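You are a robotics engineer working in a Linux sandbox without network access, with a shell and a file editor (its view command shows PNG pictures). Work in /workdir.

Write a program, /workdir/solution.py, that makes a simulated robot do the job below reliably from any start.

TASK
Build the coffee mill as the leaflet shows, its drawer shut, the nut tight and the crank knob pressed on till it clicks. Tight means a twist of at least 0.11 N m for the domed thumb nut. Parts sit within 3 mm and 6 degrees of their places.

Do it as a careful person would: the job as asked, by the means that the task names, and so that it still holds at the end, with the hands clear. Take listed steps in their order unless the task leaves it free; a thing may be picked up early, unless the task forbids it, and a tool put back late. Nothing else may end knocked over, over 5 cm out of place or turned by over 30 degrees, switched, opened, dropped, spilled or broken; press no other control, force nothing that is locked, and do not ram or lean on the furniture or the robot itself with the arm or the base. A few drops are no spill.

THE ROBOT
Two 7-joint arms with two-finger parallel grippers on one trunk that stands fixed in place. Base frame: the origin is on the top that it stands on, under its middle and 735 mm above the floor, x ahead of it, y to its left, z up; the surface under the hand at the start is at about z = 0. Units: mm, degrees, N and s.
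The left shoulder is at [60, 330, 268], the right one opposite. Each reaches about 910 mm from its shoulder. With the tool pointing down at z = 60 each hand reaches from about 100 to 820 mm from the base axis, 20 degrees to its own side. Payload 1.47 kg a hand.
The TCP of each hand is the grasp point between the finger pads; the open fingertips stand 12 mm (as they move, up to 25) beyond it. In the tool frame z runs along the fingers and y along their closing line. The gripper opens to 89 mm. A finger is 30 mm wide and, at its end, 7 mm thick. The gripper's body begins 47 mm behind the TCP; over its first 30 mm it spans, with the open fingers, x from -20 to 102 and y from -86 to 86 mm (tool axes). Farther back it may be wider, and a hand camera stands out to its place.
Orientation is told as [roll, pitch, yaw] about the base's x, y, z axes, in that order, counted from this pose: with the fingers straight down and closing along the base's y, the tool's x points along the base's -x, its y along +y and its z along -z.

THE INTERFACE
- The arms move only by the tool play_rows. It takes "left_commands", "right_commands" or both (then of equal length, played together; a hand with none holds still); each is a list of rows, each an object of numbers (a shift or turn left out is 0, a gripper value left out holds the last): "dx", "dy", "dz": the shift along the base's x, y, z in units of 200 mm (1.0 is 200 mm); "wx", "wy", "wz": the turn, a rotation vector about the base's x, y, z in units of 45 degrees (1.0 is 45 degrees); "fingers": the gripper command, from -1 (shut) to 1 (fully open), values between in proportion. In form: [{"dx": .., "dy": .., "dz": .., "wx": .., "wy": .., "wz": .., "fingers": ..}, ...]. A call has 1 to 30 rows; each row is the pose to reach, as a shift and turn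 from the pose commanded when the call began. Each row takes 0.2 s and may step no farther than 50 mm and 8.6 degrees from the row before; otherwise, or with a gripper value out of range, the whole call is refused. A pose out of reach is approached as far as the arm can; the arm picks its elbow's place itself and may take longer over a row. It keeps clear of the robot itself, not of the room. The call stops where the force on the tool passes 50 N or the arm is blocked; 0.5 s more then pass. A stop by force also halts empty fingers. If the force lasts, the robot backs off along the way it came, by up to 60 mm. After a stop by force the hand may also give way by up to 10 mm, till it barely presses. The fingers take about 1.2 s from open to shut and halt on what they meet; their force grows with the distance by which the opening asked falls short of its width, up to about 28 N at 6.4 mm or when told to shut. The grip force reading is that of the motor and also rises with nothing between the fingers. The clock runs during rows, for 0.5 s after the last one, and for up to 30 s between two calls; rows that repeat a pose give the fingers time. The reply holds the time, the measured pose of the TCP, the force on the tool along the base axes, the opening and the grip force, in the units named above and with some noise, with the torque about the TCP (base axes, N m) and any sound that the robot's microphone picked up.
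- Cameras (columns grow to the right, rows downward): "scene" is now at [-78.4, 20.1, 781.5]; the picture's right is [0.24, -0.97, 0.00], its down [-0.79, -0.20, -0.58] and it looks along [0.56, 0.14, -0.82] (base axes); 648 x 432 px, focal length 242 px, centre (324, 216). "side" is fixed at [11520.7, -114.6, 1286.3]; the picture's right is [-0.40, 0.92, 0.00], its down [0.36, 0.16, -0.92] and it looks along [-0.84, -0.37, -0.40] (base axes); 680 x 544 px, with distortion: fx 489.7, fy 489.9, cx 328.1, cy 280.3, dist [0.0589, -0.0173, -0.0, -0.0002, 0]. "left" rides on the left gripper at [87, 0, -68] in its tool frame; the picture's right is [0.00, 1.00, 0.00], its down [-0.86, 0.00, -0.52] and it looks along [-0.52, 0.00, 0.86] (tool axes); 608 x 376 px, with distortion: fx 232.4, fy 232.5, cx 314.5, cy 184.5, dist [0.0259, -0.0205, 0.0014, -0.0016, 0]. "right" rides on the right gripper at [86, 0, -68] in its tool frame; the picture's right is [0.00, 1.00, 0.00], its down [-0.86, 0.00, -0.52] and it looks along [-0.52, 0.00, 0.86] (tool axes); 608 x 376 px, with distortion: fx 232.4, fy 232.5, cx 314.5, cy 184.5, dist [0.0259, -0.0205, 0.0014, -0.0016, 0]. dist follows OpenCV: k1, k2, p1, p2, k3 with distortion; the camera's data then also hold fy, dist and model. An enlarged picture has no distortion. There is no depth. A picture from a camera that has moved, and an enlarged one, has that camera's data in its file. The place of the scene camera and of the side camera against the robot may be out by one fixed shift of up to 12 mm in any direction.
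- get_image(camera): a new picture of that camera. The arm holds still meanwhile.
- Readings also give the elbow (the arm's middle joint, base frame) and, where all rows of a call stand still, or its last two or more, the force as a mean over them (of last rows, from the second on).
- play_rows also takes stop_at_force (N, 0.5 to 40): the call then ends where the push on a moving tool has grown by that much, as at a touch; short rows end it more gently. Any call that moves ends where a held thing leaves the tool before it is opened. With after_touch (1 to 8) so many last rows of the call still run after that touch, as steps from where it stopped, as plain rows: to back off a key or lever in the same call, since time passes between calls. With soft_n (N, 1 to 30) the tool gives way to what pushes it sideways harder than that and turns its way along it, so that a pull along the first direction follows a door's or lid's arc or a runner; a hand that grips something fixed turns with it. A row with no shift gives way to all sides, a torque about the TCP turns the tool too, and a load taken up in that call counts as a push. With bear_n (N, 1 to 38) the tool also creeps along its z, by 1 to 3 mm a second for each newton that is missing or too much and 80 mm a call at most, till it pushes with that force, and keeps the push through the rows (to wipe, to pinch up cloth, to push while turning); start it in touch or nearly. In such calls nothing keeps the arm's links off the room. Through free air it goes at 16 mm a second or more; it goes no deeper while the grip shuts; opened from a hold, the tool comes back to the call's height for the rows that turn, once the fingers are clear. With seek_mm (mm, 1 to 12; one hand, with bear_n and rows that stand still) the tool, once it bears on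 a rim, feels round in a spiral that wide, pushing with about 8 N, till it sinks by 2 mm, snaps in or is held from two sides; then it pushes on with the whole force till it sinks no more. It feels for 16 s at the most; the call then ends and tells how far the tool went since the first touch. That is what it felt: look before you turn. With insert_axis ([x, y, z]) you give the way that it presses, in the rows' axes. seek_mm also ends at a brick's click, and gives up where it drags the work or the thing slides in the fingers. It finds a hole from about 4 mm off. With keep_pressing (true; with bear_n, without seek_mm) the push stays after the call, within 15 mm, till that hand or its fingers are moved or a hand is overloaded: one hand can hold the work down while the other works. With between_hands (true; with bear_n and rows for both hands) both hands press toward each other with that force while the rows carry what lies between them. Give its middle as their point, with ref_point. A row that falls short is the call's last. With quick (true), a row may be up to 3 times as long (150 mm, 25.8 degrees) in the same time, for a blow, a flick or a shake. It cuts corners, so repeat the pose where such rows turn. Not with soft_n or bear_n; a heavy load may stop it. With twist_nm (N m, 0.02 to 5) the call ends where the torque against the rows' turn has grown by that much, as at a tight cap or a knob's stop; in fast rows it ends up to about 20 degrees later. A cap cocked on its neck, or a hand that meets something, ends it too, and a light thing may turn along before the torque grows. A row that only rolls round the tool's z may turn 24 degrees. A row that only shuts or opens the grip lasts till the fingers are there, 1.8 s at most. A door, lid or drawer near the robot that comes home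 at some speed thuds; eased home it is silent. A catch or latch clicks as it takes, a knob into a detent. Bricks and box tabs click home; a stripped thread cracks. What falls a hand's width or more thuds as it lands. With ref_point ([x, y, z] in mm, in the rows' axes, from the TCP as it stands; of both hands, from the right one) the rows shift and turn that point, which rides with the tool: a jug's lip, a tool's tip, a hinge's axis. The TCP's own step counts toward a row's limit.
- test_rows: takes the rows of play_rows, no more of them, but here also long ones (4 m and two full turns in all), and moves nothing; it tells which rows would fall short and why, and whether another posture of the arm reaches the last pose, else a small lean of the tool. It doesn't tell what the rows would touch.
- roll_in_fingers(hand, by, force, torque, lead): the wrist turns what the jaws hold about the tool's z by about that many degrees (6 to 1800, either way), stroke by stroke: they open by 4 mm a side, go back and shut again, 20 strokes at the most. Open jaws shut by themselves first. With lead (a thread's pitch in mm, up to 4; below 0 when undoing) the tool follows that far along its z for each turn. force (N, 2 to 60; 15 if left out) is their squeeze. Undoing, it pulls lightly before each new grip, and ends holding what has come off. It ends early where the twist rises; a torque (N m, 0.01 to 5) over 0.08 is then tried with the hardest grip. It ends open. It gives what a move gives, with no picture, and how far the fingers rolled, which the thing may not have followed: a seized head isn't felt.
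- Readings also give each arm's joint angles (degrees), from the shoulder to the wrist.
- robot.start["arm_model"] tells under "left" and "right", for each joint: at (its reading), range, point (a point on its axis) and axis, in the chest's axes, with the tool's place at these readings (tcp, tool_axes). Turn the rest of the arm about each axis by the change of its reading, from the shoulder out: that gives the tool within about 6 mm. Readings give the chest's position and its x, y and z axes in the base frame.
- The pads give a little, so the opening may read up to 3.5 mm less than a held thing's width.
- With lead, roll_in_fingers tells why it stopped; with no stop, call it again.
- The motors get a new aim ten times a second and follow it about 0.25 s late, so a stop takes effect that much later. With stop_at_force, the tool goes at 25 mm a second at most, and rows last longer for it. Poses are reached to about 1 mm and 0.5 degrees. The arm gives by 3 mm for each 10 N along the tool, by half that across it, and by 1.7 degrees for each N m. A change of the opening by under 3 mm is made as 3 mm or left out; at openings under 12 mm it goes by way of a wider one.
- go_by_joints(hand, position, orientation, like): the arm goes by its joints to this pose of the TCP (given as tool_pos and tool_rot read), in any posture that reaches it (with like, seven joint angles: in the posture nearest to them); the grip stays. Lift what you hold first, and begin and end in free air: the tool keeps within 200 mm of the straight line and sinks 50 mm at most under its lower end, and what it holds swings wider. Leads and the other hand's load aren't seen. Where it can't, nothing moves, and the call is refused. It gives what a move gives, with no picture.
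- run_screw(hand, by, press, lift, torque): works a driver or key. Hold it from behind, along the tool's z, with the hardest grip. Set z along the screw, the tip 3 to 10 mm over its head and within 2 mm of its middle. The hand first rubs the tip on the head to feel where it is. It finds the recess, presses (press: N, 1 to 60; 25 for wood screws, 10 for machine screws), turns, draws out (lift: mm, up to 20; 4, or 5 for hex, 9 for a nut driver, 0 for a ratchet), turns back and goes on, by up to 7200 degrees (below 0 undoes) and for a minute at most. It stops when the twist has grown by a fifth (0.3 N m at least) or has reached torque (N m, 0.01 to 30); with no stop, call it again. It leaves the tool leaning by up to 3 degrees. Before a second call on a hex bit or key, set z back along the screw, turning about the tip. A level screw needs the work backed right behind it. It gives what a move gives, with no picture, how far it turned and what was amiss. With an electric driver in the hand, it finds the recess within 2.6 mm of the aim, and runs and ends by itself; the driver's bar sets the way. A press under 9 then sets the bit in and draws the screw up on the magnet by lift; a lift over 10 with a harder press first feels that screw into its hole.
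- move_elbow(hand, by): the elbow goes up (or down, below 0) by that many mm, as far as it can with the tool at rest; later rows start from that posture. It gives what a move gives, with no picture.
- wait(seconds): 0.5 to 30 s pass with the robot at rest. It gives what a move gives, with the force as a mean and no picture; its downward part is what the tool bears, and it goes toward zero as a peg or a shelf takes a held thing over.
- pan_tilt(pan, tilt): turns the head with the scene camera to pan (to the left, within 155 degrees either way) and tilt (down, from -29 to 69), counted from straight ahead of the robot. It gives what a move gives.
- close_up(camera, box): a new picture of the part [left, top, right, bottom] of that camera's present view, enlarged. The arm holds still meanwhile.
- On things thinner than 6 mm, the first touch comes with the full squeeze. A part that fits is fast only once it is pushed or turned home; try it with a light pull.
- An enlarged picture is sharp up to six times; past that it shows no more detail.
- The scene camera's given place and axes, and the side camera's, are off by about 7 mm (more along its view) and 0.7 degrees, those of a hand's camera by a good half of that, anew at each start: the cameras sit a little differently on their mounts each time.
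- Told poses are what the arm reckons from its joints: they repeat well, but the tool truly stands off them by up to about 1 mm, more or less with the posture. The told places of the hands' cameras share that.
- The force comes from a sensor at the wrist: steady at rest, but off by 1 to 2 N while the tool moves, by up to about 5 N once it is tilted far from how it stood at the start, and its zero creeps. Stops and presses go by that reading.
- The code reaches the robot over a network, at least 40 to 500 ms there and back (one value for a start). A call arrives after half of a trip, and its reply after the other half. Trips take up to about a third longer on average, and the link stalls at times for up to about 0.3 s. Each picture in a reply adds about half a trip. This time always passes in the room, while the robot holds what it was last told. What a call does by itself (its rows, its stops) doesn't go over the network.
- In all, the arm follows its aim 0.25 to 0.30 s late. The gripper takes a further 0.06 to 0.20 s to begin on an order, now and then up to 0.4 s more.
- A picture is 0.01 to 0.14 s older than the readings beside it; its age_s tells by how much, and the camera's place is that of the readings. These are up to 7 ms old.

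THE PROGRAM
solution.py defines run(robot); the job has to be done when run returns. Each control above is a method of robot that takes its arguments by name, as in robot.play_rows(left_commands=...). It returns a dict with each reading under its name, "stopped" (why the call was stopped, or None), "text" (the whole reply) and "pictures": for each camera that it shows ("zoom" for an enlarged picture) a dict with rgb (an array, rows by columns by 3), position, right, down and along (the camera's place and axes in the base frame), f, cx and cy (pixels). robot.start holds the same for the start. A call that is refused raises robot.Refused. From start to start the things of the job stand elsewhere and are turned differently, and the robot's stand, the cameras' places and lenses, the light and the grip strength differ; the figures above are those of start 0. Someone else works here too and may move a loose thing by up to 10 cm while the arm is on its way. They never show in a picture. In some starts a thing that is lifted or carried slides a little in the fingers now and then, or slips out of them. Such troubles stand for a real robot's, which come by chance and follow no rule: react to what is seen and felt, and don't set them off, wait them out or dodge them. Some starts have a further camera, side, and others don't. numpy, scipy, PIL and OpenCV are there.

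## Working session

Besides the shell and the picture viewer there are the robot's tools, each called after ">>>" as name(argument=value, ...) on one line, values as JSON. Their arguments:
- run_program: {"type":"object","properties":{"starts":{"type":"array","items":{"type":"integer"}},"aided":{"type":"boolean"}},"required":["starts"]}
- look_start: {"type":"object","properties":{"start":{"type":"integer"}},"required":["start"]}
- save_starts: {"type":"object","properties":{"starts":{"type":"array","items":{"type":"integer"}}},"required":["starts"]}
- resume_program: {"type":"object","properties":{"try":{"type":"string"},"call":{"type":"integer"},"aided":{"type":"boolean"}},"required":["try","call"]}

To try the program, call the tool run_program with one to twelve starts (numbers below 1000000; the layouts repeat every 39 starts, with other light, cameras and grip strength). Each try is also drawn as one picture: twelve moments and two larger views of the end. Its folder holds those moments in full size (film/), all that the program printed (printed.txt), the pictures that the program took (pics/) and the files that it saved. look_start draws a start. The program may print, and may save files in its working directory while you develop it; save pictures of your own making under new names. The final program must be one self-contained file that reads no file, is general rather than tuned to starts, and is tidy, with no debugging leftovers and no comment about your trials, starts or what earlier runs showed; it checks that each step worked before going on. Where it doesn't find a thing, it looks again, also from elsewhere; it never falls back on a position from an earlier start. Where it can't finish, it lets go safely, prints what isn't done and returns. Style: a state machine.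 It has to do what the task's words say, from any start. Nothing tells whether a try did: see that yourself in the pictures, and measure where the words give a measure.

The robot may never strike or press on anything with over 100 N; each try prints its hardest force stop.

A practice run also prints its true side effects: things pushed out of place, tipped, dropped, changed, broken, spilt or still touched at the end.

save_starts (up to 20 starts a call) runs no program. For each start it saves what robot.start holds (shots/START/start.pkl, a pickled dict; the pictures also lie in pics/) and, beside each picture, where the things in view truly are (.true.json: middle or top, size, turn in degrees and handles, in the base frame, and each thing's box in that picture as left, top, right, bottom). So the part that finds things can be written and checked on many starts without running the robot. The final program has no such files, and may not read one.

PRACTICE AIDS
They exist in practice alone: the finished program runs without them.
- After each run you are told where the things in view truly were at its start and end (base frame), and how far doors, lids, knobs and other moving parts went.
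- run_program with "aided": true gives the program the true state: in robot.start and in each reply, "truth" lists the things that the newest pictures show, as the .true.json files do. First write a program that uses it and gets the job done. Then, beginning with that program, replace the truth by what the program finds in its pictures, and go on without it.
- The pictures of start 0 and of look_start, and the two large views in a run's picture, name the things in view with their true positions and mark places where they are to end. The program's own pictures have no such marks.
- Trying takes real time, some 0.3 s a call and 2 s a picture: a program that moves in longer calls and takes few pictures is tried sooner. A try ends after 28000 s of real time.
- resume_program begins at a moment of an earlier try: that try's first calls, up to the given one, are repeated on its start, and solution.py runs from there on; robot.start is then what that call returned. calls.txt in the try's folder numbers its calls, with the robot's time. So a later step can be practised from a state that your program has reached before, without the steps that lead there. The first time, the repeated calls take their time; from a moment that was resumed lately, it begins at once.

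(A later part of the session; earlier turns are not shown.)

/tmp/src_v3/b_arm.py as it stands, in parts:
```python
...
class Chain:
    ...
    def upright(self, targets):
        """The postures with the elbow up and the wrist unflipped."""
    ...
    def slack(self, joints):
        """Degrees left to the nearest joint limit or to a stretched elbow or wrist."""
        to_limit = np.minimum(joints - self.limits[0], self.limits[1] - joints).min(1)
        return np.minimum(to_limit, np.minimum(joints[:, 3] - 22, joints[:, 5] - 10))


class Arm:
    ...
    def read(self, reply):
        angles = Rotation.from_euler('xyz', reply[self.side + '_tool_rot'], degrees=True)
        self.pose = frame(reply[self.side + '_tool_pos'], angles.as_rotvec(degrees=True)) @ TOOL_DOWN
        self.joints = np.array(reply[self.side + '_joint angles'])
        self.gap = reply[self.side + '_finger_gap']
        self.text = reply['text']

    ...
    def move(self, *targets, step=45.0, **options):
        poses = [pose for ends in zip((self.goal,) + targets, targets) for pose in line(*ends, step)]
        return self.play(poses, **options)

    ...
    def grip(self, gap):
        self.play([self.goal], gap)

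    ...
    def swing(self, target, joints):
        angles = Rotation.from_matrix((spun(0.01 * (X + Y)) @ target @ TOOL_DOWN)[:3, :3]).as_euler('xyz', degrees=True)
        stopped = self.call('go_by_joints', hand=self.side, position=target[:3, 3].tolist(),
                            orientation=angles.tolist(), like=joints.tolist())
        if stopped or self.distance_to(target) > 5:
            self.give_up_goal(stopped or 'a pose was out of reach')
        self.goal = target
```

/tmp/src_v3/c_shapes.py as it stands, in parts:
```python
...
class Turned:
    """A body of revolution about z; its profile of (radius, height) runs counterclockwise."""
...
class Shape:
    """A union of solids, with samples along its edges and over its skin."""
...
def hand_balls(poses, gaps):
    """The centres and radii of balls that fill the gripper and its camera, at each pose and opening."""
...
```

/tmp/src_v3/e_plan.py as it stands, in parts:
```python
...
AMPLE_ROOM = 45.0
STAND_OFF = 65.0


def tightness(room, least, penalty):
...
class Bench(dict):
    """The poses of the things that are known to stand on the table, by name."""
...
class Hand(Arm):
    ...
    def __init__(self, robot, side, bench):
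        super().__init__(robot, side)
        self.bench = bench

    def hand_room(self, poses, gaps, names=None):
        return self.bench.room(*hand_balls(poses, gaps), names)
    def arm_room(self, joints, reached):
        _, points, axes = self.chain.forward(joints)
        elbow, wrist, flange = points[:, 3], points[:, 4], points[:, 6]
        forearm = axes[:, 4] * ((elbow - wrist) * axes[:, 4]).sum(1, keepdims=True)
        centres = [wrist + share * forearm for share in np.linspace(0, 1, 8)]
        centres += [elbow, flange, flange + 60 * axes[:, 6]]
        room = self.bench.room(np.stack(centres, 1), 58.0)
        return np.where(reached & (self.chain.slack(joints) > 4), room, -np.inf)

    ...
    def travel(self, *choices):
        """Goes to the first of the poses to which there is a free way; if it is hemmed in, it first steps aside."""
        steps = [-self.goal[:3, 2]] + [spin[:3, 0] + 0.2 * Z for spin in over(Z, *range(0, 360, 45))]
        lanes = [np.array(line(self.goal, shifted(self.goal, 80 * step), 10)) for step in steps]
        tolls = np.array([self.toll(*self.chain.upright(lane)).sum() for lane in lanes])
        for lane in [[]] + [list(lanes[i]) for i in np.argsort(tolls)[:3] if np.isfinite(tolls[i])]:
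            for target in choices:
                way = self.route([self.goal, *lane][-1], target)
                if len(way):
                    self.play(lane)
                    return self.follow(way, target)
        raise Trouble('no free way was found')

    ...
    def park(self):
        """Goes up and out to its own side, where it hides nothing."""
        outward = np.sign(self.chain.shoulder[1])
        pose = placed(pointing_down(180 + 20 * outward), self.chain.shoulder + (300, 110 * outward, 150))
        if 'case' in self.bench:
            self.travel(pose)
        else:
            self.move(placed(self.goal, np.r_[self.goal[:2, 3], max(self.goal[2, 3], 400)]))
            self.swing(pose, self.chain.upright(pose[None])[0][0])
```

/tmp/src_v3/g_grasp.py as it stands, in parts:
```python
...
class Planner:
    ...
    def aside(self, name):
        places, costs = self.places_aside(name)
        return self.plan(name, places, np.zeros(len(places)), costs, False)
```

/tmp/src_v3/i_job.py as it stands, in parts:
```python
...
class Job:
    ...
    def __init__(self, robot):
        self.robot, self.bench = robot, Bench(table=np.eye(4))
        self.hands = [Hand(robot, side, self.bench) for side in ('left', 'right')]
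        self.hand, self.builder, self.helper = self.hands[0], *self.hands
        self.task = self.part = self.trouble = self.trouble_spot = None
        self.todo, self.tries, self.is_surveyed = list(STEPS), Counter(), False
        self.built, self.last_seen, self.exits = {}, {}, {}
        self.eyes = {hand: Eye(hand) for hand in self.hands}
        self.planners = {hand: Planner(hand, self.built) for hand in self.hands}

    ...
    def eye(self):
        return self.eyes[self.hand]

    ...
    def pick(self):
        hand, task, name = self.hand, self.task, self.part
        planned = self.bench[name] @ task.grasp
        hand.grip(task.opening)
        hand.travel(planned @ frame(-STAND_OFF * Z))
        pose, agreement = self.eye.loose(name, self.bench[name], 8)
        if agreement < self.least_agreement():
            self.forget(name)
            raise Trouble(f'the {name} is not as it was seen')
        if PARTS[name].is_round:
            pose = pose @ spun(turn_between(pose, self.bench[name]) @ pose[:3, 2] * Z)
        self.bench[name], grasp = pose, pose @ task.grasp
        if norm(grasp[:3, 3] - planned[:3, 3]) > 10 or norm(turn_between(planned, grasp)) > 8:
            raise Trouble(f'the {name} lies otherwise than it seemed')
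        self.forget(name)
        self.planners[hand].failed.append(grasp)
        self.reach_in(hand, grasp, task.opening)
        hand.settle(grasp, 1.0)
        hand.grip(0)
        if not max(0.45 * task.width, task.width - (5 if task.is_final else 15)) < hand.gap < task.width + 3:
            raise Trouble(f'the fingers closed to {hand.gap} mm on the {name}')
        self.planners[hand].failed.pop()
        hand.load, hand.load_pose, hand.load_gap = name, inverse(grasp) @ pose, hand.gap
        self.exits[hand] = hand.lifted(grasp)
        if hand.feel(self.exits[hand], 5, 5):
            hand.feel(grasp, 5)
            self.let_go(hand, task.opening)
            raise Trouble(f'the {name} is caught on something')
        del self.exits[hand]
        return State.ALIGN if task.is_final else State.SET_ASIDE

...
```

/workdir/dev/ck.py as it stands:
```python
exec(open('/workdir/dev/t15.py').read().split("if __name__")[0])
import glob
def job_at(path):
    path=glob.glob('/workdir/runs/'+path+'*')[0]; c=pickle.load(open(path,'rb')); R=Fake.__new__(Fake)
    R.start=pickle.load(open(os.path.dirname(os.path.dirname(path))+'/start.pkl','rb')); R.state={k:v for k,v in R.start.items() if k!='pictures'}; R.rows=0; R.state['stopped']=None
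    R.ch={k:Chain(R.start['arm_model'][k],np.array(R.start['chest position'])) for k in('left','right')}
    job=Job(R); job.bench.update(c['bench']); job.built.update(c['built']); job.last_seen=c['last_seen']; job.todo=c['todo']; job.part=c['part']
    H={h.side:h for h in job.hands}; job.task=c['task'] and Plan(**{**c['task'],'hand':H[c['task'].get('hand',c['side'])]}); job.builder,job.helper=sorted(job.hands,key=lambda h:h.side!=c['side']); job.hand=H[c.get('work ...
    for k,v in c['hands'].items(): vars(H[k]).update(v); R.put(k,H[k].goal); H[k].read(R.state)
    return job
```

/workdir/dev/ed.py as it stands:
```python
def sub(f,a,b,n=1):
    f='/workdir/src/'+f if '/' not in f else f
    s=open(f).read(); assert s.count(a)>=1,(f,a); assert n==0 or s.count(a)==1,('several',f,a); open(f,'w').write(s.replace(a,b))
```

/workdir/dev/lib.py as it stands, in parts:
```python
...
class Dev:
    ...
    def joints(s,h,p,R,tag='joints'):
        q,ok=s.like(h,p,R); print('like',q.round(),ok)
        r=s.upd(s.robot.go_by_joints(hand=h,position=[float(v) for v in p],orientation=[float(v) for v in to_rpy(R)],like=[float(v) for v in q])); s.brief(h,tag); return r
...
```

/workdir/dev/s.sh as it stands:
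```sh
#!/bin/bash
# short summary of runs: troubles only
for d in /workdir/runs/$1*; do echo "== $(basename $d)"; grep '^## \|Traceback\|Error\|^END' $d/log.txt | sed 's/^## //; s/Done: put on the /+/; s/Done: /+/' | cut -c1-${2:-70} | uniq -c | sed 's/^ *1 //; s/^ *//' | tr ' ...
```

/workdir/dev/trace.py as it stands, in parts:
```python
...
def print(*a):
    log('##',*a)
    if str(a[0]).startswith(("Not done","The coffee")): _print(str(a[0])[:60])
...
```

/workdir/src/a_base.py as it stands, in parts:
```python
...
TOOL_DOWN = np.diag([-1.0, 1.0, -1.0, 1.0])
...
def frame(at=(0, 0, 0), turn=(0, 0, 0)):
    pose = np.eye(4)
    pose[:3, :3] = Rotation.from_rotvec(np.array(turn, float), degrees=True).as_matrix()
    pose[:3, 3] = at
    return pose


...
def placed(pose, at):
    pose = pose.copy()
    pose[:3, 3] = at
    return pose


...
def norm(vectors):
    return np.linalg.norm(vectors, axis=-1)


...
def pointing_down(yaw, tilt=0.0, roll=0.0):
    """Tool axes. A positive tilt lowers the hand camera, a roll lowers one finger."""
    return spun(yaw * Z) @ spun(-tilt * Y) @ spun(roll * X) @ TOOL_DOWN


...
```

```bash
cd /workdir && cat src/c_shapes.py src/d_kit.py
```

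```text
# ---------------------------------------------------------------- shapes

def box_distance(points, half):
    beyond = np.abs(points) - half
    return norm(np.maximum(beyond, 0)) + np.minimum(beyond.max(-1), 0)


class Block:
    faces = np.array([[0, 2, 3, 1], [4, 5, 7, 6], [0, 1, 5, 4], [2, 6, 7, 3], [0, 4, 6, 2], [1, 3, 7, 5]])

    def __init__(self, xs, ys, zs, pose=np.eye(4)):
        self.pose = pose @ frame(np.mean([xs, ys, zs], 1))
        self.half = np.ptp([xs, ys, zs], axis=1) / 2
        self.corners = carry(self.pose, self.half * np.array(list(itertools.product((-1, 1), repeat=3)))[:, ::-1])

    def distance(self, points):
        return box_distance(carry(inverse(self.pose), points), self.half)


class Turned:
    """A body of revolution about z; its profile of (radius, height) runs counterclockwise."""

    def __init__(self, profile, pose=np.eye(4), sides=32):
        self.pose, self.profile = pose, np.array(profile, float)
        angles = np.arange(sides) * 2 * np.pi / sides
        rings = [(max(radius, 1e-3), z) for radius, z in profile]
        self.corners = carry(pose, [(r * np.cos(angle), r * np.sin(angle), z) for r, z in rings for angle in angles])
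        mesh = np.arange(len(self.corners)).reshape(-1, sides)
        faces = np.stack([mesh, np.roll(mesh, -1, 1), np.roll(mesh, (-1, -1), (0, 1)), np.roll(mesh, -1, 0)], -1)
        self.faces = (faces if profile[0][0] else faces[:-1]).reshape(-1, 4)

    def distance(self, points):
        local = carry(inverse(self.pose), points)
        offset = np.c_[norm(local[:, :2]) + 1e-6, local[:, 2] + 1e-6][:, None] - self.profile
        run = np.roll(self.profile, -1, 0) - self.profile
        share = np.clip((offset * run).sum(2) / (run * run).sum(1), 0, 1)
        level = offset[..., 1] / (run[:, 1] + 1e-12)
        crossings = ((level >= 0) & (level < 1) & (level * run[:, 0] > offset[..., 0])).sum(1)
        return norm(offset - share[..., None] * run).min(1) * np.where(crossings % 2, -1, 1)


class Shape:
    """A union of solids, with samples along its edges and over its skin."""

    def __init__(self, *solids, spacing=2.0):
        self.solids, self.sketches = solids, {}
        self.corners = np.vstack([solid.corners for solid in solids])
        firsts = np.cumsum([0] + [len(solid.corners) for solid in solids])
        faces = np.vstack([solid.faces + first for solid, first in zip(solids, firsts)])
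        self.middle = (self.corners.max(0) + self.corners.min(0)) / 2
        self.half = self.corners.max(0) - self.middle
        self.radius = norm(self.corners - self.middle).max()
        self.triangles = self.corners[np.vstack([faces[:, :3], faces[:, [0, 2, 3]]])]
        quads = self.corners[faces]
        areas = np.cross(quads[:, 2] - quads[:, 0], quads[:, 3] - quads[:, 1]) / 2
        self.sample_edges(faces, unit(areas), spacing)
        chance = np.random.default_rng(0)
        a, b, c, d = quads[chance.choice(len(quads), 200, p=norm(areas) / norm(areas).sum())].transpose(1, 0, 2)
        u, v = chance.random((2, 200, 1))
        self.skin = (1 - v) * ((1 - u) * a + u * b) + v * ((1 - u) * d + u * c)

    def sample_edges(self, faces, normals, spacing):
        owners, samples = {}, []
        for face, normal in zip(faces, normals):
            for ends in zip(face, np.roll(face, -1)):
                owners.setdefault(tuple(sorted(ends)), []).append(normal)
        for (first, last), pair in owners.items():
            run = self.corners[last] - self.corners[first]
            count = int(np.ceil((norm(run) - 0.05) / spacing))
            samples += [(self.corners[first] + (i + 0.5) / count * run, run / count, *pair) for i in range(count)]
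        points, runs, left, right = np.array(samples).transpose(1, 0, 2)
        in_corner = self.distance(points + 0.3 * (left + right)) < 0
        aside = 0.3 * (left - right)
        in_seam = np.minimum(self.distance(points + aside), self.distance(points - aside)) < 0
        real = in_corner | ~in_seam | ((left * right).sum(1) > 0.1)
        self.points, self.runs, self.left, self.right = points[real], runs[real], left[real], right[real]

    def distance(self, points):
        return np.min([solid.distance(points) for solid in self.solids], 0)

    def hides(self, eye, points):
        """Which of the points lie behind the shape."""
        fans, rays = self.triangles - eye, points - eye
        sides = np.cross(np.roll(fans, -1, 1), np.roll(fans, -2, 1))
        volume = (fans[:, 0] * sides[:, 0]).sum(1)
        facing = volume < -1e-6
        shares = (sides[facing] / volume[facing, None, None]) @ rays.T
        return ((shares.min(1) >= 0) & (shares.sum(1) > 1 + 0.5 / norm(rays))).any(0)

    def outline(self, eye):
        """The samples of the silhouette and of the sharp edges that this eye sees, and the edges' runs there."""
        left, right = (((eye - self.points) * normals).sum(1) > 0 for normals in (self.left, self.right))
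        sharp = (self.left * self.right).sum(1) < 0.75
        shown = np.flatnonzero((left != right) | (sharp & left))
        shown = shown[~self.hides(eye, self.points[shown])]
        return self.points[shown], self.runs[shown]

    def sketch(self, eye):
        """A thinned outline, remembered for about this direction of view."""
        direction = tuple(np.round(6 * unit(eye - self.middle)))
        if direction not in self.sketches:
            points, runs = self.outline(self.middle + 400 * unit(np.array(direction)))
            every = np.linspace(0, len(points) - 1, min(len(points), 70)).astype(int)
            self.sketches[direction] = points[every], runs[every]
        return self.sketches[direction]


FINGER_BALLS = np.array(
    [(x, 3.5, -back, 3.5) for x in (-11.5, -5.75, 0, 5.75, 11.5) for back in (3.5, 10, 18, 27, 35)]
    + [(x, 8, -back, 6) for x in (-2, 2) for back in (17, 27, 38)]
    + [(0, out, -back, 10) for out, back in ((9, 46), (23, 55), (39, 62))])
BODY_BALLS = np.array(
    [(x, y, -61, 14) for x in (-13, 0, 13) for y in (-29, -7, 7, 29)]
    + [(x, side * y, -92, radius) for x, y, radius in ((0, 14, 33), (-44, 12, 24)) for side in (-1, 1)]
    + [(0, 0, -125, 44), (0, 0, -165, 48), (45, 0, -101, 10), (62, 0, -91, 10), (92, 0, -76, 23)])


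def hand_balls(poses, gaps):
    """The centres and radii of balls that fill the gripper and its camera, at each pose and opening."""
    gaps = np.broadcast_to(gaps, len(poses))[:, None, None]
    finger = FINGER_BALLS[:, :3] + gaps / 2 * Y + finger_reach(gaps) * Z
    body = np.broadcast_to(BODY_BALLS[:, :3], (len(poses), len(BODY_BALLS), 3))
    radii = np.r_[FINGER_BALLS[:, 3], FINGER_BALLS[:, 3], BODY_BALLS[:, 3]]
    return carry(poses, np.hstack([finger, finger * (1, -1, 1), body])), radii


def fingertips(gap, grow=0.0):
    """The solids of the two fingertips, as the camera sees them."""
    sizes = ((14.7, 0, 2.1, 2.3), (15.6, 2.1, 7.1, 2.55), (7.3, 7.1, 14.1, 11.4))
    return [Block((-half - grow, half + grow), (gap / 2 + inner - grow / 2, gap / 2 + outer + grow),
                  (finger_reach(gap) - 39, finger_reach(gap) - short + grow), spun(turn * Z))
            for half, inner, outer, short in sizes for turn in (0, 180)]


def gripper_screen(gap):
    links = [Block((-12, 12), (min(gap / 2, gap / 4 + 7), gap / 2 + 50), (-46, finger_reach(gap) - 39), side)
             for side in over(Z, 0, 180)]
    return Shape(*fingertips(gap, 0.8), *links, Block((-20, 20), (-80, 80), (-110, -46)), spacing=100)


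# ---------------------------------------------------------------- the kit

BOARD_HALF = np.array([384.0, 274.0])
BOARD_HEIGHT = 9.0
CASE_HEIGHT = 98.0
CRANK_ARM = 78.1
SPINDLE_TIP = np.array([0, 0, 109.0])
PIN_TIP = np.array([CRANK_ARM, 0, 25])
DOME_CENTRE, DOME_RADIUS = np.array([0, 0, 9.6]), 11.4
DRAWER_KNOB = np.array([0, -25.6, 25])

ON_BOARD = {'board': np.eye(4), 'rim': np.eye(4), 'easel': frame((0, 75, 0)), 'stand': frame((-160, 0, 0)),
            'rests': frame((266.5, -140, 0)), 'case': frame((0, -45, 0)), 'spindle': frame((-160, 0, 18))}
CASE_TOP = Shape(Block((-60, 60), (-58, 58), (90.4, 98)),
                 Turned([(20.6, 98), (20.62, 98), (20.62, 98.02), (20.6, 98.02)]))
FIXTURES = {
    'table': Shape(Block((0, 1300), (-800, 800), (-50, 0)), spacing=2000),
    'board': Shape(Block((-390, 390), (-280, 280), (-50, 0)), spacing=2000),
    'rim': Shape(*(Block(xs, ys, (-BOARD_HEIGHT, 0.4), side)
                   for xs, ys in (((384, 390), (-280, 280)), ((-384, 384), (274, 280))) for side in over(Z, 0, 180)),
                 spacing=12),
    'easel': Shape(Block((-212, 212), (0, 6), (0, 300), spun(-27 * X)), Block((-212, 212), (0, 195), (0, 4)),
                   Block((-132, 132), (-20, 0), (0, 190), frame(195 * Y, 31 * X)),
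                   Block((-132, 132), (50, 130), (0, 100)), spacing=50),
    'stand': Shape(*(Block((-20, 4.5), (4.5, 20), (0, 18), side) for side in over(Z, 0, 90, 180, 270))),
    'rests': Shape(*(Block((x - 4, x + 4), (-20, 20), (0, 8)) for x in (-39, 39))),
    'case': Shape(*CASE_TOP.solids, Block((-61.5, 61.5), (-53, 59.5), (0, 10)), Block((-54, 54), (-52, 52), (56, 90.4)),
                  Block((-54, -30.25), (-52, 52), (10, 56)), Block((30.25, 54), (-52, 52), (10, 56)),
                  Block((-30.25, 30.25), (44, 52), (10, 56))),
    'finished mill': Shape(Turned([(0, 0), (50, 0), (50, 160), (20, 205), (0, 205)], sides=8), spacing=2000),
    'other hand': Shape(Block((-70, 115), (-70, 70), (-310, -35)), Block((-16, 16), (-35, 35), (-35, 25)),
                        spacing=2000),
}
GROUND = ('table', 'board')


@dataclass
class Hold:
    """Where the pads may meet a part: y of the pose is their closing line, z their usual way in. The fingertips go
    `depth` beyond that point, or fall short of that by one of `shortfalls`. The hand may tilt about the closing line
    within `tilts`, and meet the point at one of the `offsets` from the pads' middle. A hold that is not firm only
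    serves to move the part about."""
    at: tuple
    width: float
    depth: float
    yaw: float = 0.0
    roll: float = 0.0
    cost: float = 0.0
    tilts: tuple = (0, 180)
    offsets: tuple = (0, -6, 6, -11, 11)
    shortfalls: tuple = (0, 3)
    is_firm: bool = True

    @property
    def pose(self):
        return placed(pointing_down(self.yaw, 0, self.roll), self.at)


@dataclass
class Seat:
    """A part's place in the case's frame. The other figures are distances from there, back along the way in: where it
    arrives, where it first meets its guide, between which it may be let go, and within which it is past all that could
    catch it. A `centred` part sets the loose spindle upright on its way. `sag` is a point of the part and the turn
    about it by which it may tip once let go."""
    pose: np.ndarray
    guide: str
    arrive: float
    entry: float
    let_go: tuple = (0.0, 0.0)
    past: float = 5.0
    lift_cost: float = 0.25
    centred: bool = False
    is_level: bool = False
    sag: tuple = None

    @property
    def back(self):
        return -Y if self.is_level else Z

    @property
    def sags(self):
        tipped = [turned_about(np.eye(4), self.sag[0], share * self.sag[1]) for share in (0.5, 1) if self.sag]
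        return [np.eye(4)] + tipped


@dataclass
class Part:
    """`attitudes` are the turns, from upright, in which it can lie, the usual one first. `play`, `droop` and `wobble`
    tell how far it is usually off in the fingers: in mm along the pads, and in degrees about their closing line and
    toward a pad. `clarity` is the agreement with a picture that it has at the least when its pose is right."""
    shape: Shape
    seat: Seat
    holds: list
    attitudes: list
    tone: str
    is_round: bool = True
    is_mirror: bool = False
    play: float = 2.0
    droop: float = 0.15
    wobble: float = 0.02
    clarity: float = 0.7

    @property
    def leanings(self):
        """The turns in which it may lean on something."""
        if self.is_round:
            return over(Y, *np.linspace(0, 180, int(max(self.shape.radius / 2.5, 9)))[1:-1])
        return [tipped for spin in over(Z, *range(0, 360, 45)) for tipped in over(spin[:3, 0], 12, 26, 42, 60)]


PARTS = {
    'drawer': Part(
        shape=Shape(Block((-29.4, -25.9), (0, 94), (0, 43)), Block((25.9, 29.4), (0, 94), (0, 43)),
                    Block((-25.9, 25.9), (0, 3.5), (0, 43)), Block((-25.9, 25.9), (90.5, 94), (0, 43)),
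                    Block((-25.9, 25.9), (3.5, 90.5), (0, 3.5)), Block((-35.8, 35.8), (-6, 0), (0, 49.5)),
                    Turned([(0, 6), (4.2, 6), (4.2, 14), (8.8, 18), (8.8, 25.6), (0, 25.6)],
                           frame((0, 0, 25), 90 * X), 16)),
        seat=Seat(frame((0, -52, 11.8)), 'case', 115, 94, (48, 69), lift_cost=0.5, is_level=True,
                  sag=((0, 80, 0), 6 * X)),
        holds=[*(Hold((0, y, 31), 59, 8, yaw, cost=cost) for yaw in (90, 270) for y, cost in ((27, 0), (45, 6))),
               *(Hold((x, -3, 47), 6, 3, yaw, cost=40, tilts=(30, 60), offsets=(0,), is_firm=False)
                 for x in (-33.5, 33.5) for yaw in (0, 180))],
        attitudes=over(Y, 0, 90, -90, 180), tone='warm', is_round=False, play=0.05, droop=0.05, clarity=0.5),
    'spindle': Part(
        shape=Shape(Turned([(0, -16), (4, -16), (4, 0), (11, 0), (11, 3), (5, 3), (5, 91), (0, 91)], sides=24),
                    Block((-3.2, 3.2), (-3.2, 3.2), (91, 99)),
                    Turned([(0, 99), (3, 99), (3, 108), (2, 109), (0, 109)], sides=16)),
        seat=Seat(frame((0, 0, 78)), 'case', 58, 16),
        holds=[Hold((0, 0, 78), 10, 9), Hold((0, 0, 55), 10, 5, cost=2),
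               Hold((0, 0, 104), 6, 4, cost=30, tilts=(0, 20), offsets=(0, -6, 6))],
        attitudes=over(Y, 94.4, 0), tone='steel', droop=1, clarity=0.6),
    'cone': Part(
        shape=Shape(Turned([(5.5, 0), (13.5, 0), (9, 25), (5.5, 25)])),
        seat=Seat(frame((0, 0, 81)), 'spindle', 124, 106, (6, 34), centred=True),
        holds=[Hold((0, 0, 17), 22, 4, tilts=(0, 20)),
               Hold((0, 0, 11), 25.5, 7, cost=8, tilts=(30, 50), offsets=(-11, 11), shortfalls=(0,)),
               Hold((0, 0, 8), 26, 7, cost=8, tilts=(60, 60), offsets=(-14, 14)),
               Hold((0, 0, 8), 26, 5, cost=8, tilts=(70, 180))],
        attitudes=over(Y, 0, 100.2, 180), tone='dark', wobble=1),
    'ring burr': Part(
        shape=Shape(Turned([(15.5, 0), (20, 0), (20, 29.4), (19.4, 30), (14.2, 30)])),
        seat=Seat(frame((0, 0, 78)), 'case', 127, 20, (0, 14)),
        holds=[Hold((0, 0, 24), 40, 4), Hold((0, 0, 15), 40, 5, cost=2)],
        attitudes=over(Y, 0, 90, 180), tone='dark'),
    'hopper': Part(
        shape=Shape(Turned([(20.8, 0), (25, 0), (25, 11), (34.4, 18.3), (44.5, 33.5), (45.8, 44), (42.7, 44),
                            (41.3, 34.5), (32, 20.5), (20.8, 12)], sides=48)),
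        seat=Seat(frame((0, 0, 98)), 'case', 110, 10),
        holds=[Hold((0, 43, 39), 5.5, 4, 0, -6), Hold((0, 43, 39), 5.5, 4, 180, 6),
               Hold((0, 0, 5), 50, 4, cost=10, tilts=(110, 180), is_firm=False)],
        attitudes=over(Y, 0, 59.8, 180), tone='warm', droop=3, wobble=4),
    'lid': Part(
        shape=Shape(Turned([(5.6, 0), (41, 0), (41, 5.5), (46.4, 5.5), (46.4, 8.6), (13.1, 14.7), (13.1, 24),
                            (5.6, 24)], sides=48)),
        seat=Seat(frame((0, 0, 136.5)), 'spindle', 70, 50.5, past=3, centred=True),
        holds=[Hold((0, 0, 20.5), 26.2, 4)],
        attitudes=over(Y, 0, 180, 160), tone='warm'),
    'setting ring': Part(
        shape=Shape(Turned([(5.6, 0), (17, 0), (17, 7.3), (16.1, 8.2), (5.6, 8.2)])),
        seat=Seat(frame((0, 0, 160.5)), 'spindle', 46, 26.5),
        holds=[Hold((0, 0, 5.5), 34, 3.2)],
        attitudes=over(Y, 0, 90), tone='warm'),
    'crank': Part(
        shape=Shape(Block((-11, -3.7), (-11, 11), (0, 8)), Block((3.7, 11), (-11, 11), (0, 8)),
                    Block((-3.7, 3.7), (-11, -3.7), (0, 8)), Block((-3.7, 3.7), (3.7, 11), (0, 8)),
                    Block((11, 70), (-5.7, 5.7), (0, 8)),
                    Turned([(0, 0), (10, 0), (10, 8), (3.5, 8), (3.5, 25), (0, 25)], frame((CRANK_ARM, 0, 0)), 24)),
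        seat=Seat(frame((0, 0, 169)), 'spindle', 38, 18, sag=((9, 0, 0), 10 * Y)),
        holds=[*(Hold((x, 0, 5.5), width, 3.2, yaw, cost=cost)
                 for yaw in (0, 180) for x, width, cost in ((0, 22, 0), (34, 11.4, 8))),
               *(Hold((CRANK_ARM, 0, 17), 7, 5, yaw, cost=20, is_firm=False) for yaw in range(0, 360, 30))],
        attitudes=over(X, 0, 30, -30, 90, -90), tone='warm', is_round=False, droop=3, clarity=0.8),
    'nut': Part(
        shape=Shape(Turned([(0, 10), (4, 10), (4, 0), (11.2, 0), (11.2, 12), (9.5, 16), (5.3, 19), (0, 20)])),
        seat=Seat(frame((0, 0, 183)), 'spindle', 22, 4, past=2.5),
        holds=[Hold((0, 0, 9), 22.4, 5)],
        attitudes=over(Y, 0, 88, 180), tone='steel', is_mirror=True, clarity=0.6),
    'knob': Part(
        shape=Shape(Turned([(3.6, 0), (8.65, 0), (8.65, 5.6), (13.1, 19.5), (13.6, 26.2), (10.1, 35), (0.01, 35),
                            (0.01, 18), (3.6, 18)])),
        seat=Seat(frame((CRANK_ARM, 0, 178.5)), 'crank', 32, 15.5, past=8),
        holds=[Hold((0, 0, 23), 27, 8)],
        attitudes=over(Y, 77.4, 0, 180), tone='red', droop=2, wobble=3, clarity=0.6),
}
SHAPES = {**FIXTURES, **{name: part.shape for name, part in PARTS.items()}}
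```

View /workdir/runs/053_start657/film.png

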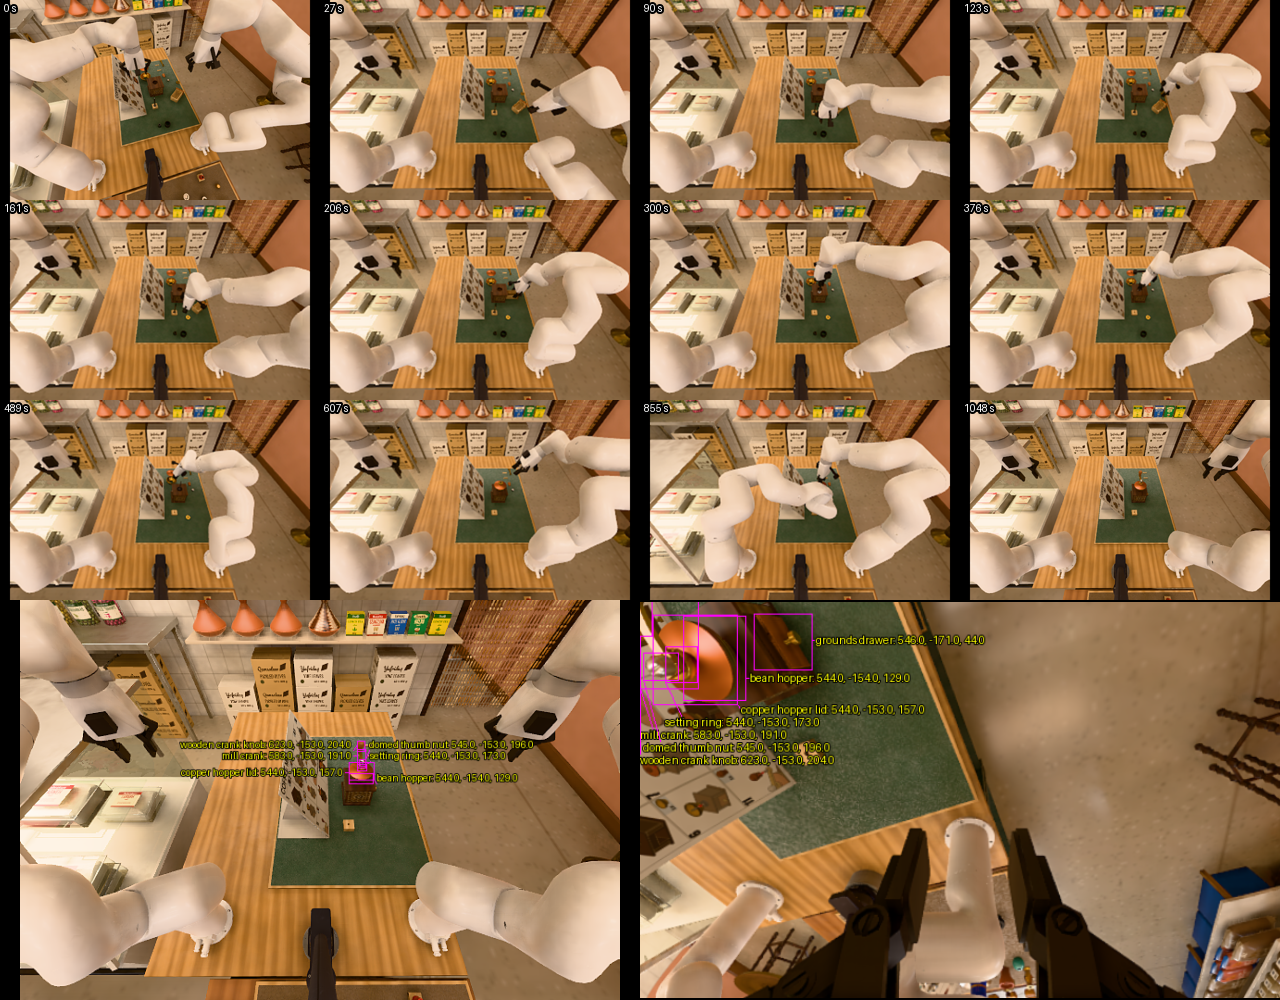

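```bash
cd /workdir && cat > /tmp/q.py <<'E'
exec(open('/workdir/dev/ck.py').read())
job=job_at('054_start654/c/0084_LOCATE')
a=job.hands[1]; sg=-1
res=[('OK' in l) for l in open('/workdir/runs/056_start654/printed.txt')]
rng=np.random.default_rng(1); n=0; out=[]
def room(p,top):
    c,r=hand_balls(p[None],89.); c=c[0]-a.chain.shoulder
    c[:,2]=np.maximum(c[:,2]-top,0)
    return (norm(c)-r).min()
while n<60:
    p=placed(pointing_down(rng.uniform(0,360),rng.uniform(-30,30)),(rng.uniform(130,330),sg*rng.uniform(60,450),rng.uniform(200,400)))
    j,ok=a.chain.upright(p[None])
    if not ok[0] or a.chain.slack(j)[0]<4 or (j[0,1]>-50 and j[0,3]<160): continue
    out.append((round(room(p,0)),round(room(p,60)),res[n],p[:3,3].round(),j[0].round())); n+=1
for o in sorted(out,key=lambda o:o[0])[:34]: print(*o)
def P(pos,rot): return frame(pos,Rotation.from_euler('xyz',rot,degrees=True).as_rotvec(degrees=True))@TOOL_DOWN
print(room(P((177.7,-329.9,325.7),(0,20,-180)),0), room(P((214.9, -299.3, 334.5),(0,20,-180)),0))
E
python3 /tmp/q.py; grep -n "GROUND\|'other hand'\|bench.keys\|bench.items" src/*.py
```

```text
3 2 False [ 164. -352.  217.] [ 129. -110.    0.  168.  -19.  146.  143.]
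21 -6 False [ 165. -381.  260.] [ -15. -101.    0.  166.   -5.  101. -164.]
23 23 False [ 161. -259.  229.] [ -63. -109.    0.  170.   31.  129.   78.]
32 28 False [ 168. -373.  238.] [ 12. -76.   0. 163. -14. 103. -56.]
34 9 False [ 161. -355.  263.] [-72. -78.   0. 160.  20. 114.  54.]
49 40 False [ 188. -365.  250.] [ -4. -78.   0. 162.  -6.  97. -88.]
53 40 False [ 189. -390.  225.] [-23. -69.   0. 163.  -1.  92. 169.]
57 14 True [ 149. -294.  252.] [ 28. -77.   0. 159.  -2. 106. 165.]
62 53 False [ 148. -385.  304.] [  0. -59.   0. 147. -13. 115. 150.]
63 37 False [ 150. -349.  330.] [ 27. -78.   0. 147. -13. 115. 107.]
65 58 True [ 163. -206.  263.] [  74.  -90.    0.  166.  -15.   91. -130.]
67 54 True [ 196. -367.  261.] [ -11.  -75.    0.  159.   -2.   96. -103.]
69 69 False [ 203. -357.  205.] [   2.  -83.    0.  171.   -7.   90. -108.]
71 68 False [ 216. -327.  231.] [-51. -96.   0. 172.  29. 101. -83.]
79 79 True [ 172. -413.  203.] [ -41.  -77.    0.  169.    3.   90. -131.]
80 71 True [ 208. -268.  232.] [ 33. -91.   0. 170.  -7.  87.  28.]
81 70 True [ 213. -336.  262.] [ -8. -73.   0. 159.   3.  93. -73.]
84 46 False [ 167. -323.  314.] [ -93.  -86.    0.  152.   27.  130. -118.]
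88 61 True [ 150. -207.  291.] [ 90. -62.   0. 152. -20. 104. -58.]
93 58 True [ 182. -358.  340.] [ 39. -67.   0. 145. -23. 117. 119.]
94 71 True [ 198. -401.  284.] [-17. -66.   0. 153.  -6.  97. 115.]
97 56 True [ 143. -436.  329.] [  4. -68.   0. 148. -26. 115. 117.]
99 93 True [ 158. -225.  307.] [ 23. -54.   0. 144.  13. 108.  36.]
101 95 True [ 188. -436.  253.] [ -47.  -64.    0.  157.    5.   91. -127.]
106 90 True [ 238. -362.  306.] [-49. -81.   0. 159.  27.  95. 107.]
107 73 True [ 171. -279.  356.] [-10. -58.   0. 138.  16. 117.  44.]
112 77 True [ 155. -374.  366.] [  17.  -79.    0.  142.  -16.  114. -107.]
114 97 True [ 214. -319.  291.] [ 11. -62.   0. 150.  -4.  99. 144.]
115 115 True [ 212. -274.  206.] [  4. -51.   0. 159.  10.  89.  30.]
115 107 False [ 229. -439.  257.] [-64. -84.   0. 169.  26.  83. -66.]
116 84 True [ 171. -198.  309.] [ 35. -62.   0. 148.  10.  97.  78.]
117 97 True [ 169. -448.  249.] [-48. -67.   0. 159.   0.  91.   9.]
123 106 True [ 241. -255.  285.] [ 19. -60.   0. 151.   3.  88.  99.]
129 99 True [ 225. -372.  329.] [ -7. -64.   0. 145.  -5.  97.  73.]
113.06533809216995 137.44670810662484
src/d_kit.py:33:    'other hand': Shape(Block((-70, 115), (-70, 70), (-310, -35)), Block((-16, 16), (-35, 35), (-35, 25)),
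src/d_kit.py:36:GROUND = ('table', 'board')
src/g_grasp.py:93:        fixed = self.bench.keys() - {name, *GROUND, *self.loose(name)}
src/g_grasp.py:94:        checks = [lambda i: np.where(self.hand.hand_room(tools[i], held.widths[i], GROUND) > 1, 0, np.inf),
src/g_grasp.py:95:                  lambda i: np.where(self.hand.hand_room(tools[i], held.openings[i], GROUND) > 1, 0, np.inf),
src/g_grasp.py:117:            sight = self.bench.sight(eyes, carry(pose, SHAPES[name].middle), self.bench.keys() - {name, *GROUND})
src/g_grasp.py:178:                       for other in self.bench.keys() - set(GROUND)], 0) - norm(shape.half[:2])
src/h_look.py:61:            (SHAPES[name], pose) for name, pose in things.items() if name not in (*GROUND, *but)]
src/h_look.py:167:        room = self.bench.room(points, 0.0, self.bench.keys() - {name, *GROUND})
src/h_look.py:168:        is_outside = min(room, self.bench.room(points, 0.0, GROUND)) > -slack
src/i_job.py:479:        rest = self.bench.keys() - {'nut'}
src/i_job.py:499:        self.bench['other hand'] = helper.pose
src/i_job.py:519:        self.bench.pop('other hand', None)
src/i_job.py:600:        tool = hand.choose(places @ inverse(hand.load_pose), task.opening, self.bench.keys() - set(GROUND))
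```

```bash
cd /workdir && cat > /tmp/e.py <<'E'
exec(open('/workdir/dev/ed.py').read())
sub('d_kit.py', """    'finished mill':""", """    'columns': Shape(*(Turned([(0, 0), (70, 0), (70, 310), (0, 330)], frame((60, y, 0)), 8) for y in (-330, 330)),
                     spacing=2000),
    'finished mill':""")
sub('i_job.py', "Bench(table=np.eye(4))", "Bench(table=np.eye(4), columns=np.eye(4))")
sub('e_plan.py', "STAND_OFF = 65.0\n", "STAND_OFF = 65.0\nMOST_BACK_SWING = 88.0\n")
sub('e_plan.py', "np.where(reached & (self.chain.slack(joints) > 4), room, -np.inf)", "np.where(reached & (self.chain.slack(joints) > 4) & (joints[:, 1] > -MOST_BACK_SWING), room, -np.inf)")
sub('e_plan.py', """        self.bench = bench

    def hand_room""", """        self.bench, outward = bench, np.sign(self.chain.shoulder[1])
        self.parked = placed(pointing_down(180 + 20 * outward), self.chain.shoulder + (300, 110 * outward, 150))

    def hand_room""")
sub('e_plan.py', """it first steps aside.\"\"\"
""", """it first steps aside.\"\"\"
        if self.joints[5] < 0 or abs(self.joints[2]) > 90:
            self.unwind()
""")
sub('e_plan.py', """        outward = np.sign(self.chain.shoulder[1])
        pose = placed(pointing_down(180 + 20 * outward), self.chain.shoulder + (300, 110 * outward, 150))
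        if 'case' in self.bench:
            self.travel(pose)
        else:
            self.move(placed(self.goal, np.r_[self.goal[:2, 3], max(self.goal[2, 3], 400)]))
            self.swing(pose, self.chain.upright(pose[None])[0][0])
""", """        if 'case' in self.bench:
            self.travel(self.parked)
        else:
            self.unwind()

    def unwind(self):
        \"\"\"Parks by a way above all things, and so gets from any posture into the upright one.\"\"\"
        self.move(placed(self.goal, np.r_[self.goal[:2, 3], max(self.goal[2, 3], 400)]))
        self.swing(self.parked, self.chain.upright(self.parked[None])[0][0])
""")
sub('i_job.py', """        planned = self.bench[name] @ task.grasp
        hand.grip(task.opening)
        hand.travel(planned @ frame(-STAND_OFF * Z))
""", """        planned, failed = self.bench[name] @ task.grasp, self.planners[hand].failed
        failed.append(planned)
        hand.grip(task.opening)
        hand.travel(planned @ frame(-STAND_OFF * Z))
""")
sub('i_job.py', """        self.planners[hand].failed.append(grasp)
""", "")
sub('i_job.py', """        self.planners[hand].failed.pop()
""", """        failed.pop()
""")
E
python3 /tmp/e.py; awk 'length>120' src/*.py; rm -f dev/until.txt; dev/build.sh; cat runs/053_start627/printed.txt
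```

```text
2260 solution.py
PICK: the crank is not as it was seen
PICK: the crank is not as it was seen
PICK: the crank is not as it was seen
PICK: the crank lies otherwise than it seemed
PICK: the crank lies otherwise than it seemed
Done: put in the drawer
Done: shut the drawer
Done: set in the spindle
Done: put on the cone burr
PICK: the fingers closed to 0.0 mm on the ring burr
Done: put on the ring burr
Done: put on the hopper
Done: put on the lid
PICK: the setting ring is not as it was seen
Done: put on the setting ring
Done: put on the crank
Done: put on the nut
Done: tighten the nut
Done: put on the knob
Done: click the knob home
Done: see that the drawer is still shut
Done: turn the crank as the leaflet shows
The coffee mill is built.
```

>>> run_program(starts=[654,627], aided=true)

```text
start 654: the program ran to its end; ended at 1310 s after 514 calls; force stops 0; side effects: none; picture: runs/057_start654/film.png
truly, at the start (base frame, mm): grounds drawer middle [261.0, -223.0, 34.0], turned 173.0 degrees; mill spindle middle [385.0, -108.0, 73.0], turned 0.0 degrees; cone burr middle [252.0, -118.0, 22.0], turned -120.0 degrees; ring burr middle [257.0, -330.0, 24.0], turned -172.0 degrees; bean hopper middle [703.0, -148.0, 31.0], turned -44.0 degrees; copper hopper lid middle [879.0, -115.0, 21.0], turned -47.0 degrees; setting ring middle [676.0, -278.0, 13.0], turned -179.0 degrees; mill crank middle [624.0, -381.0, 22.0], turned -1.0 degrees; domed thumb nut middle [616.0, -265.0, 19.0], turned 60.0 degrees; wooden crank knob middle [593.0, -315.0, 21.0], turned -9.0 degrees; coffee mill leaflet middle [545.0, 63.0, 142.0], turned 0.0 degrees; inlaid mill case middle [545.0, -152.0, 58.0], turned 0.0 degrees
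truly, at the end (base frame, mm): grounds drawer middle [546.0, -171.0, 44.0], turned 0.0 degrees; mill spindle middle [545.0, -154.0, 133.0], turned 172.0 degrees; cone burr middle [545.0, -154.0, 103.0], turned -156.0 degrees; ring burr middle [545.0, -153.0, 102.0], turned 64.0 degrees; bean hopper middle [546.0, -153.0, 129.0], turned -29.0 degrees; copper hopper lid middle [545.0, -153.0, 157.0], turned -115.0 degrees; setting ring middle [544.0, -153.0, 173.0], turned -159.0 degrees; mill crank middle [583.0, -154.0, 191.0], turned 0.0 degrees; domed thumb nut middle [545.0, -154.0, 196.0], turned 119.0 degrees; wooden crank knob middle [623.0, -154.0, 204.0], turned -93.0 degrees
The coffee mill is built.

start 627: the program ran to its end; ended at 6604 s after 2730 calls; force stops 0; side effects: none; picture: runs/057_start627/film.png
truly, at the start (base frame, mm): grounds drawer middle [402.0, -257.0, 34.0], turned -85.0 degrees; mill spindle middle [385.0, -108.0, 73.0], turned 0.0 degrees; cone burr middle [265.0, -116.0, 22.0], turned 136.0 degrees; ring burr middle [385.0, -356.0, 24.0], turned -93.0 degrees; bean hopper middle [714.0, -131.0, 31.0], turned 163.0 degrees; copper hopper lid middle [882.0, -69.0, 21.0], turned 126.0 degrees; setting ring middle [532.0, -378.0, 13.0], turned 11.0 degrees; mill crank middle [533.0, -360.0, 30.0], turned -140.0 degrees; domed thumb nut middle [796.0, -190.0, 19.0], turned 98.0 degrees; wooden crank knob middle [599.0, -269.0, 21.0], turned -113.0 degrees; coffee mill leaflet middle [545.0, 63.0, 142.0], turned 0.0 degrees; inlaid mill case middle [545.0, -152.0, 58.0], turned 0.0 degrees; coffee mill board middle [545.0, -108.0, 14.0], turned 0.0 degrees
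truly, at the end (base frame, mm): grounds drawer middle [546.0, -171.0, 44.0], turned 0.0 degrees; mill spindle middle [545.0, -153.0, 134.0], turned 82.0 degrees; cone burr middle [545.0, -154.0, 103.0], turned 30.0 degrees; ring burr middle [545.0, -153.0, 102.0], turned -43.0 degrees; bean hopper middle [544.0, -153.0, 129.0], turned 176.0 degrees; copper hopper lid middle [545.0, -154.0, 157.0], turned 150.0 degrees; setting ring middle [545.0, -154.0, 173.0], turned 41.0 degrees; mill crank middle [584.0, -153.0, 191.0], turned 0.0 degrees; domed thumb nut middle [545.0, -153.0, 196.0], turned -156.0 degrees; wooden crank knob middle [623.0, -154.0, 203.0], turned -17.0 degrees
The coffee mill is built.
```

```bash
cd /workdir; dev/s.sh 057 200; grep -n "^PLAN\|^PICK\|^LOCATE\|^REVIEW\| plan \|##\|survey" runs/057_start627/log.txt | cut -c1-200 | head -90
```

```text
== 057_start627
3 PICK: the crank is not as it was seen|PICK: the fingers closed to 21.2 mm on the crank|2 PICK: the crank is not as it was seen|+put in the drawer|+shut the drawer|+set in the spindle|+cone burr|+ring burr|+hopper|+lid|PICK: the setting ring is not as it was seen|+setting ring|+crank|+nut|+tighten the nut|+knob|+click the knob home|+see that the drawer is still shut|+turn the crank as the leaflet shows|The coffee mill is built.|END t6604 real 11718 cpu 4661|
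== 057_start654
+put in the drawer|+shut the drawer|+set in the spindle|+cone burr|+ring burr|+hopper|+lid|+setting ring|+crank|+nut|+tighten the nut|+knob|+click the knob home|+see that the drawer is still shut|+turn the crank as the leaflet shows|The coffee mill is built.|END t1310 real 2401 cpu 460|
16:  survey drawer [402 -257] spindle [385 -106] cone [264 -115] ring burr [385 -355] hopper [714 -131] lid [882 -68] crank [534 -362] nut [794 -191] knob [600 -269]
18:PLAN None call 24 t41 real 98 cpu 49
19:LOCATE setting ring call 24 t41 real 98 cpu 49
166:PLAN setting ring call 308 t596 real 891 cpu 264
167:  plan right crank aside tilt 0>-0 lift 0.0 w 22.0 42.0 [] at [563 -337 36] to [744 -305 36]
168:PICK crank call 308 t596 real 902 cpu 274
172:## PICK: the crank is not as it was seen
174:REVIEW crank call 312 t619 real 923 cpu 276
180:PLAN crank call 319 t624 real 938 cpu 279
181:LOCATE crank call 319 t624 real 938 cpu 279
314:PLAN crank call 582 t1280 real 2230 cpu 905
315:  plan right crank aside tilt -6>10 lift 0.0 w 7.0 27.0 [] at [498 -379 47] to [675 -325 45]
316:PICK crank call 582 t1280 real 2234 cpu 909
320:## PICK: the crank is not as it was seen
322:REVIEW crank call 586 t1310 real 2246 cpu 910
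328:PLAN crank call 593 t1316 real 2259 cpu 913
329:LOCATE crank call 593 t1316 real 2259 cpu 913
474:PLAN crank call 880 t1990 real 3489 cpu 1450
475:  plan right crank aside tilt 7>-20 lift 0.0 w 7.0 27.0 [] at [495 -379 47] to [739 -284 47]
476:PICK crank call 880 t1990 real 3493 cpu 1455
480:## PICK: the crank is not as it was seen
482:REVIEW crank call 884 t2016 real 3504 cpu 1456
488:PLAN crank call 891 t2022 real 3519 cpu 1458
489:LOCATE crank call 891 t2022 real 3519 cpu 1458
636:PLAN crank call 1183 t2733 real 4998 cpu 2177
637:  plan right crank aside tilt 10>10 lift 0.0 w 7.0 27.0 [] at [497 -377 46] to [669 -305 45]
638:PICK crank call 1183 t2733 real 5002 cpu 2180
647:## PICK: the fingers closed to 21.2 mm on the crank
651:REVIEW crank call 1194 t2790 real 5029 cpu 2182
657:PLAN crank call 1201 t2792 real 5042 cpu 2185
658:LOCATE crank call 1201 t2792 real 5042 cpu 2185
715:PLAN crank call 1313 t3038 real 5480 cpu 2382
716:  plan right crank aside tilt -0>-30 lift 0.0 w 7.0 27.0 [] at [498 -382 49] to [738 -281 46]
717:PICK crank call 1313 t3038 real 5483 cpu 2385
721:## PICK: the crank is not as it was seen
723:REVIEW crank call 1317 t3073 real 5492 cpu 2386
729:PLAN crank call 1324 t3079 real 5505 cpu 2389
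730:LOCATE crank call 1324 t3079 real 5505 cpu 2389
937:PLAN crank call 1733 t4109 real 7531 cpu 3383
938:  plan right crank aside tilt -37>-10 lift 0.0 w 7.0 27.0 [] at [495 -381 48] to [728 -339 46]
939:PICK crank call 1733 t4109 real 7534 cpu 3387
943:## PICK: the crank is not as it was seen
945:REVIEW crank call 1737 t4146 real 7567 cpu 3387
951:PLAN crank call 1744 t4152 real 7581 cpu 3390
952:LOCATE crank call 1744 t4152 real 7581 cpu 3390
1092:PLAN crank call 2021 t4783 real 8737 cpu 3924
1093:  plan right crank aside tilt -13>-40 lift 0.0 w 7.0 27.0 [] at [498 -394 51] to [659 -317 43]
1094:PICK crank call 2021 t4783 real 8741 cpu 3928
1108:LOCATE crank call 2034 t4845 real 8779 cpu 3929
1182:PLAN crank call 2179 t5230 real 9552 cpu 4294
1183:  plan right knob aside tilt 3>3 lift 0.0 w 27.0 47.0 [] at [601 -271 39] to [687 -225 39]
1184:PICK knob call 2179 t5230 real 9571 cpu 4313
1198:LOCATE knob call 2192 t5304 real 9621 cpu 4315
1209:PLAN knob call 2212 t5329 real 9677 cpu 4331
1210:  plan right drawer final tilt -0>-0 lift 69 w 59 79 [] at [389 -258 53] to [545 -254 65]
1211:PICK drawer call 2212 t5329 real 9678 cpu 4332
1240:## Done: put in the drawer
1259:## Done: shut the drawer
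1261:PLAN drawer call 2261 t5431 real 9808 cpu 4348
1262:  plan right lid aside tilt -50>-50 lift 0.0 w 26.2 46.2 [] at [876 -74 51] to [521 -313 51]
1263:PICK lid call 2261 t5431 real 9856 cpu 4395
1278:LOCATE lid call 2275 t5498 real 9926 cpu 4398
1289:PLAN lid call 2295 t5519 real 9974 cpu 4410
1290:  plan right spindle final tilt -0>-0 lift 0.0 w 10 30 [] at [385 -106 121] to [545 -152 181]
1291:PICK spindle call 2295 t5519 real 10007 cpu 4443
1319:## Done: set in the spindle
1321:PLAN spindle call 2324 t5610 real 10107 cpu 4451
1322:  plan right cone final tilt -20>-20 lift 34 w 22.0 42.0 [] at [257 -105 44] to [545 -165 159]
1323:PICK cone call 2324 t5610 real 10120 cpu 4463
1352:## Done: put on the cone burr
1354:PLAN cone call 2355 t5685 real 10223 cpu 4472
1355:  plan right ring burr final tilt -40>-40 lift 14 w 40 60 [] at [382 -342 48] to [534 -146 140]
1356:PICK ring burr call 2355 t5685 real 10251 cpu 4500
1384:## Done: put on the ring burr
1386:PLAN ring burr call 2384 t5768 real 10349 cpu 4506
1387:  plan right hopper final tilt -20>-20 lift 0.0 w 5.5 25.5 [] at [730 -173 67] to [572 -189 165]
1388:PICK hopper call 2384 t5768 real 10353 cpu 4511
1414:## Done: put on the hopper
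1416:PLAN hopper call 2411 t5824 real 10429 cpu 4517
1417:  plan right lid final tilt 0>-0 lift 0.0 w 26.2 46.2 [] at [526 -305 50] to [545 -152 187]
1418:PICK lid call 2411 t5824 real 10432 cpu 4520
1444:## Done: put on the lid
1446:PLAN lid call 2438 t5875 real 10502 cpu 4526
1447:  plan right setting ring final tilt 21>-90 lift 0.0 w 34 54 [] at [820 -239 59] to [545 -174 186]
1448:PICK setting ring call 2438 t5875 real 10505 cpu 4529
1452:## PICK: the setting ring is not as it was seen
1454:REVIEW setting ring call 2442 t5890 real 10518 cpu 4531
1460:PLAN setting ring call 2449 t5898 real 10531 cpu 4534
1461:LOCATE setting ring call 2449 t5898 real 10531 cpu 4534
1505:PLAN setting ring call 2535 t6032 real 10709 cpu 4582
```

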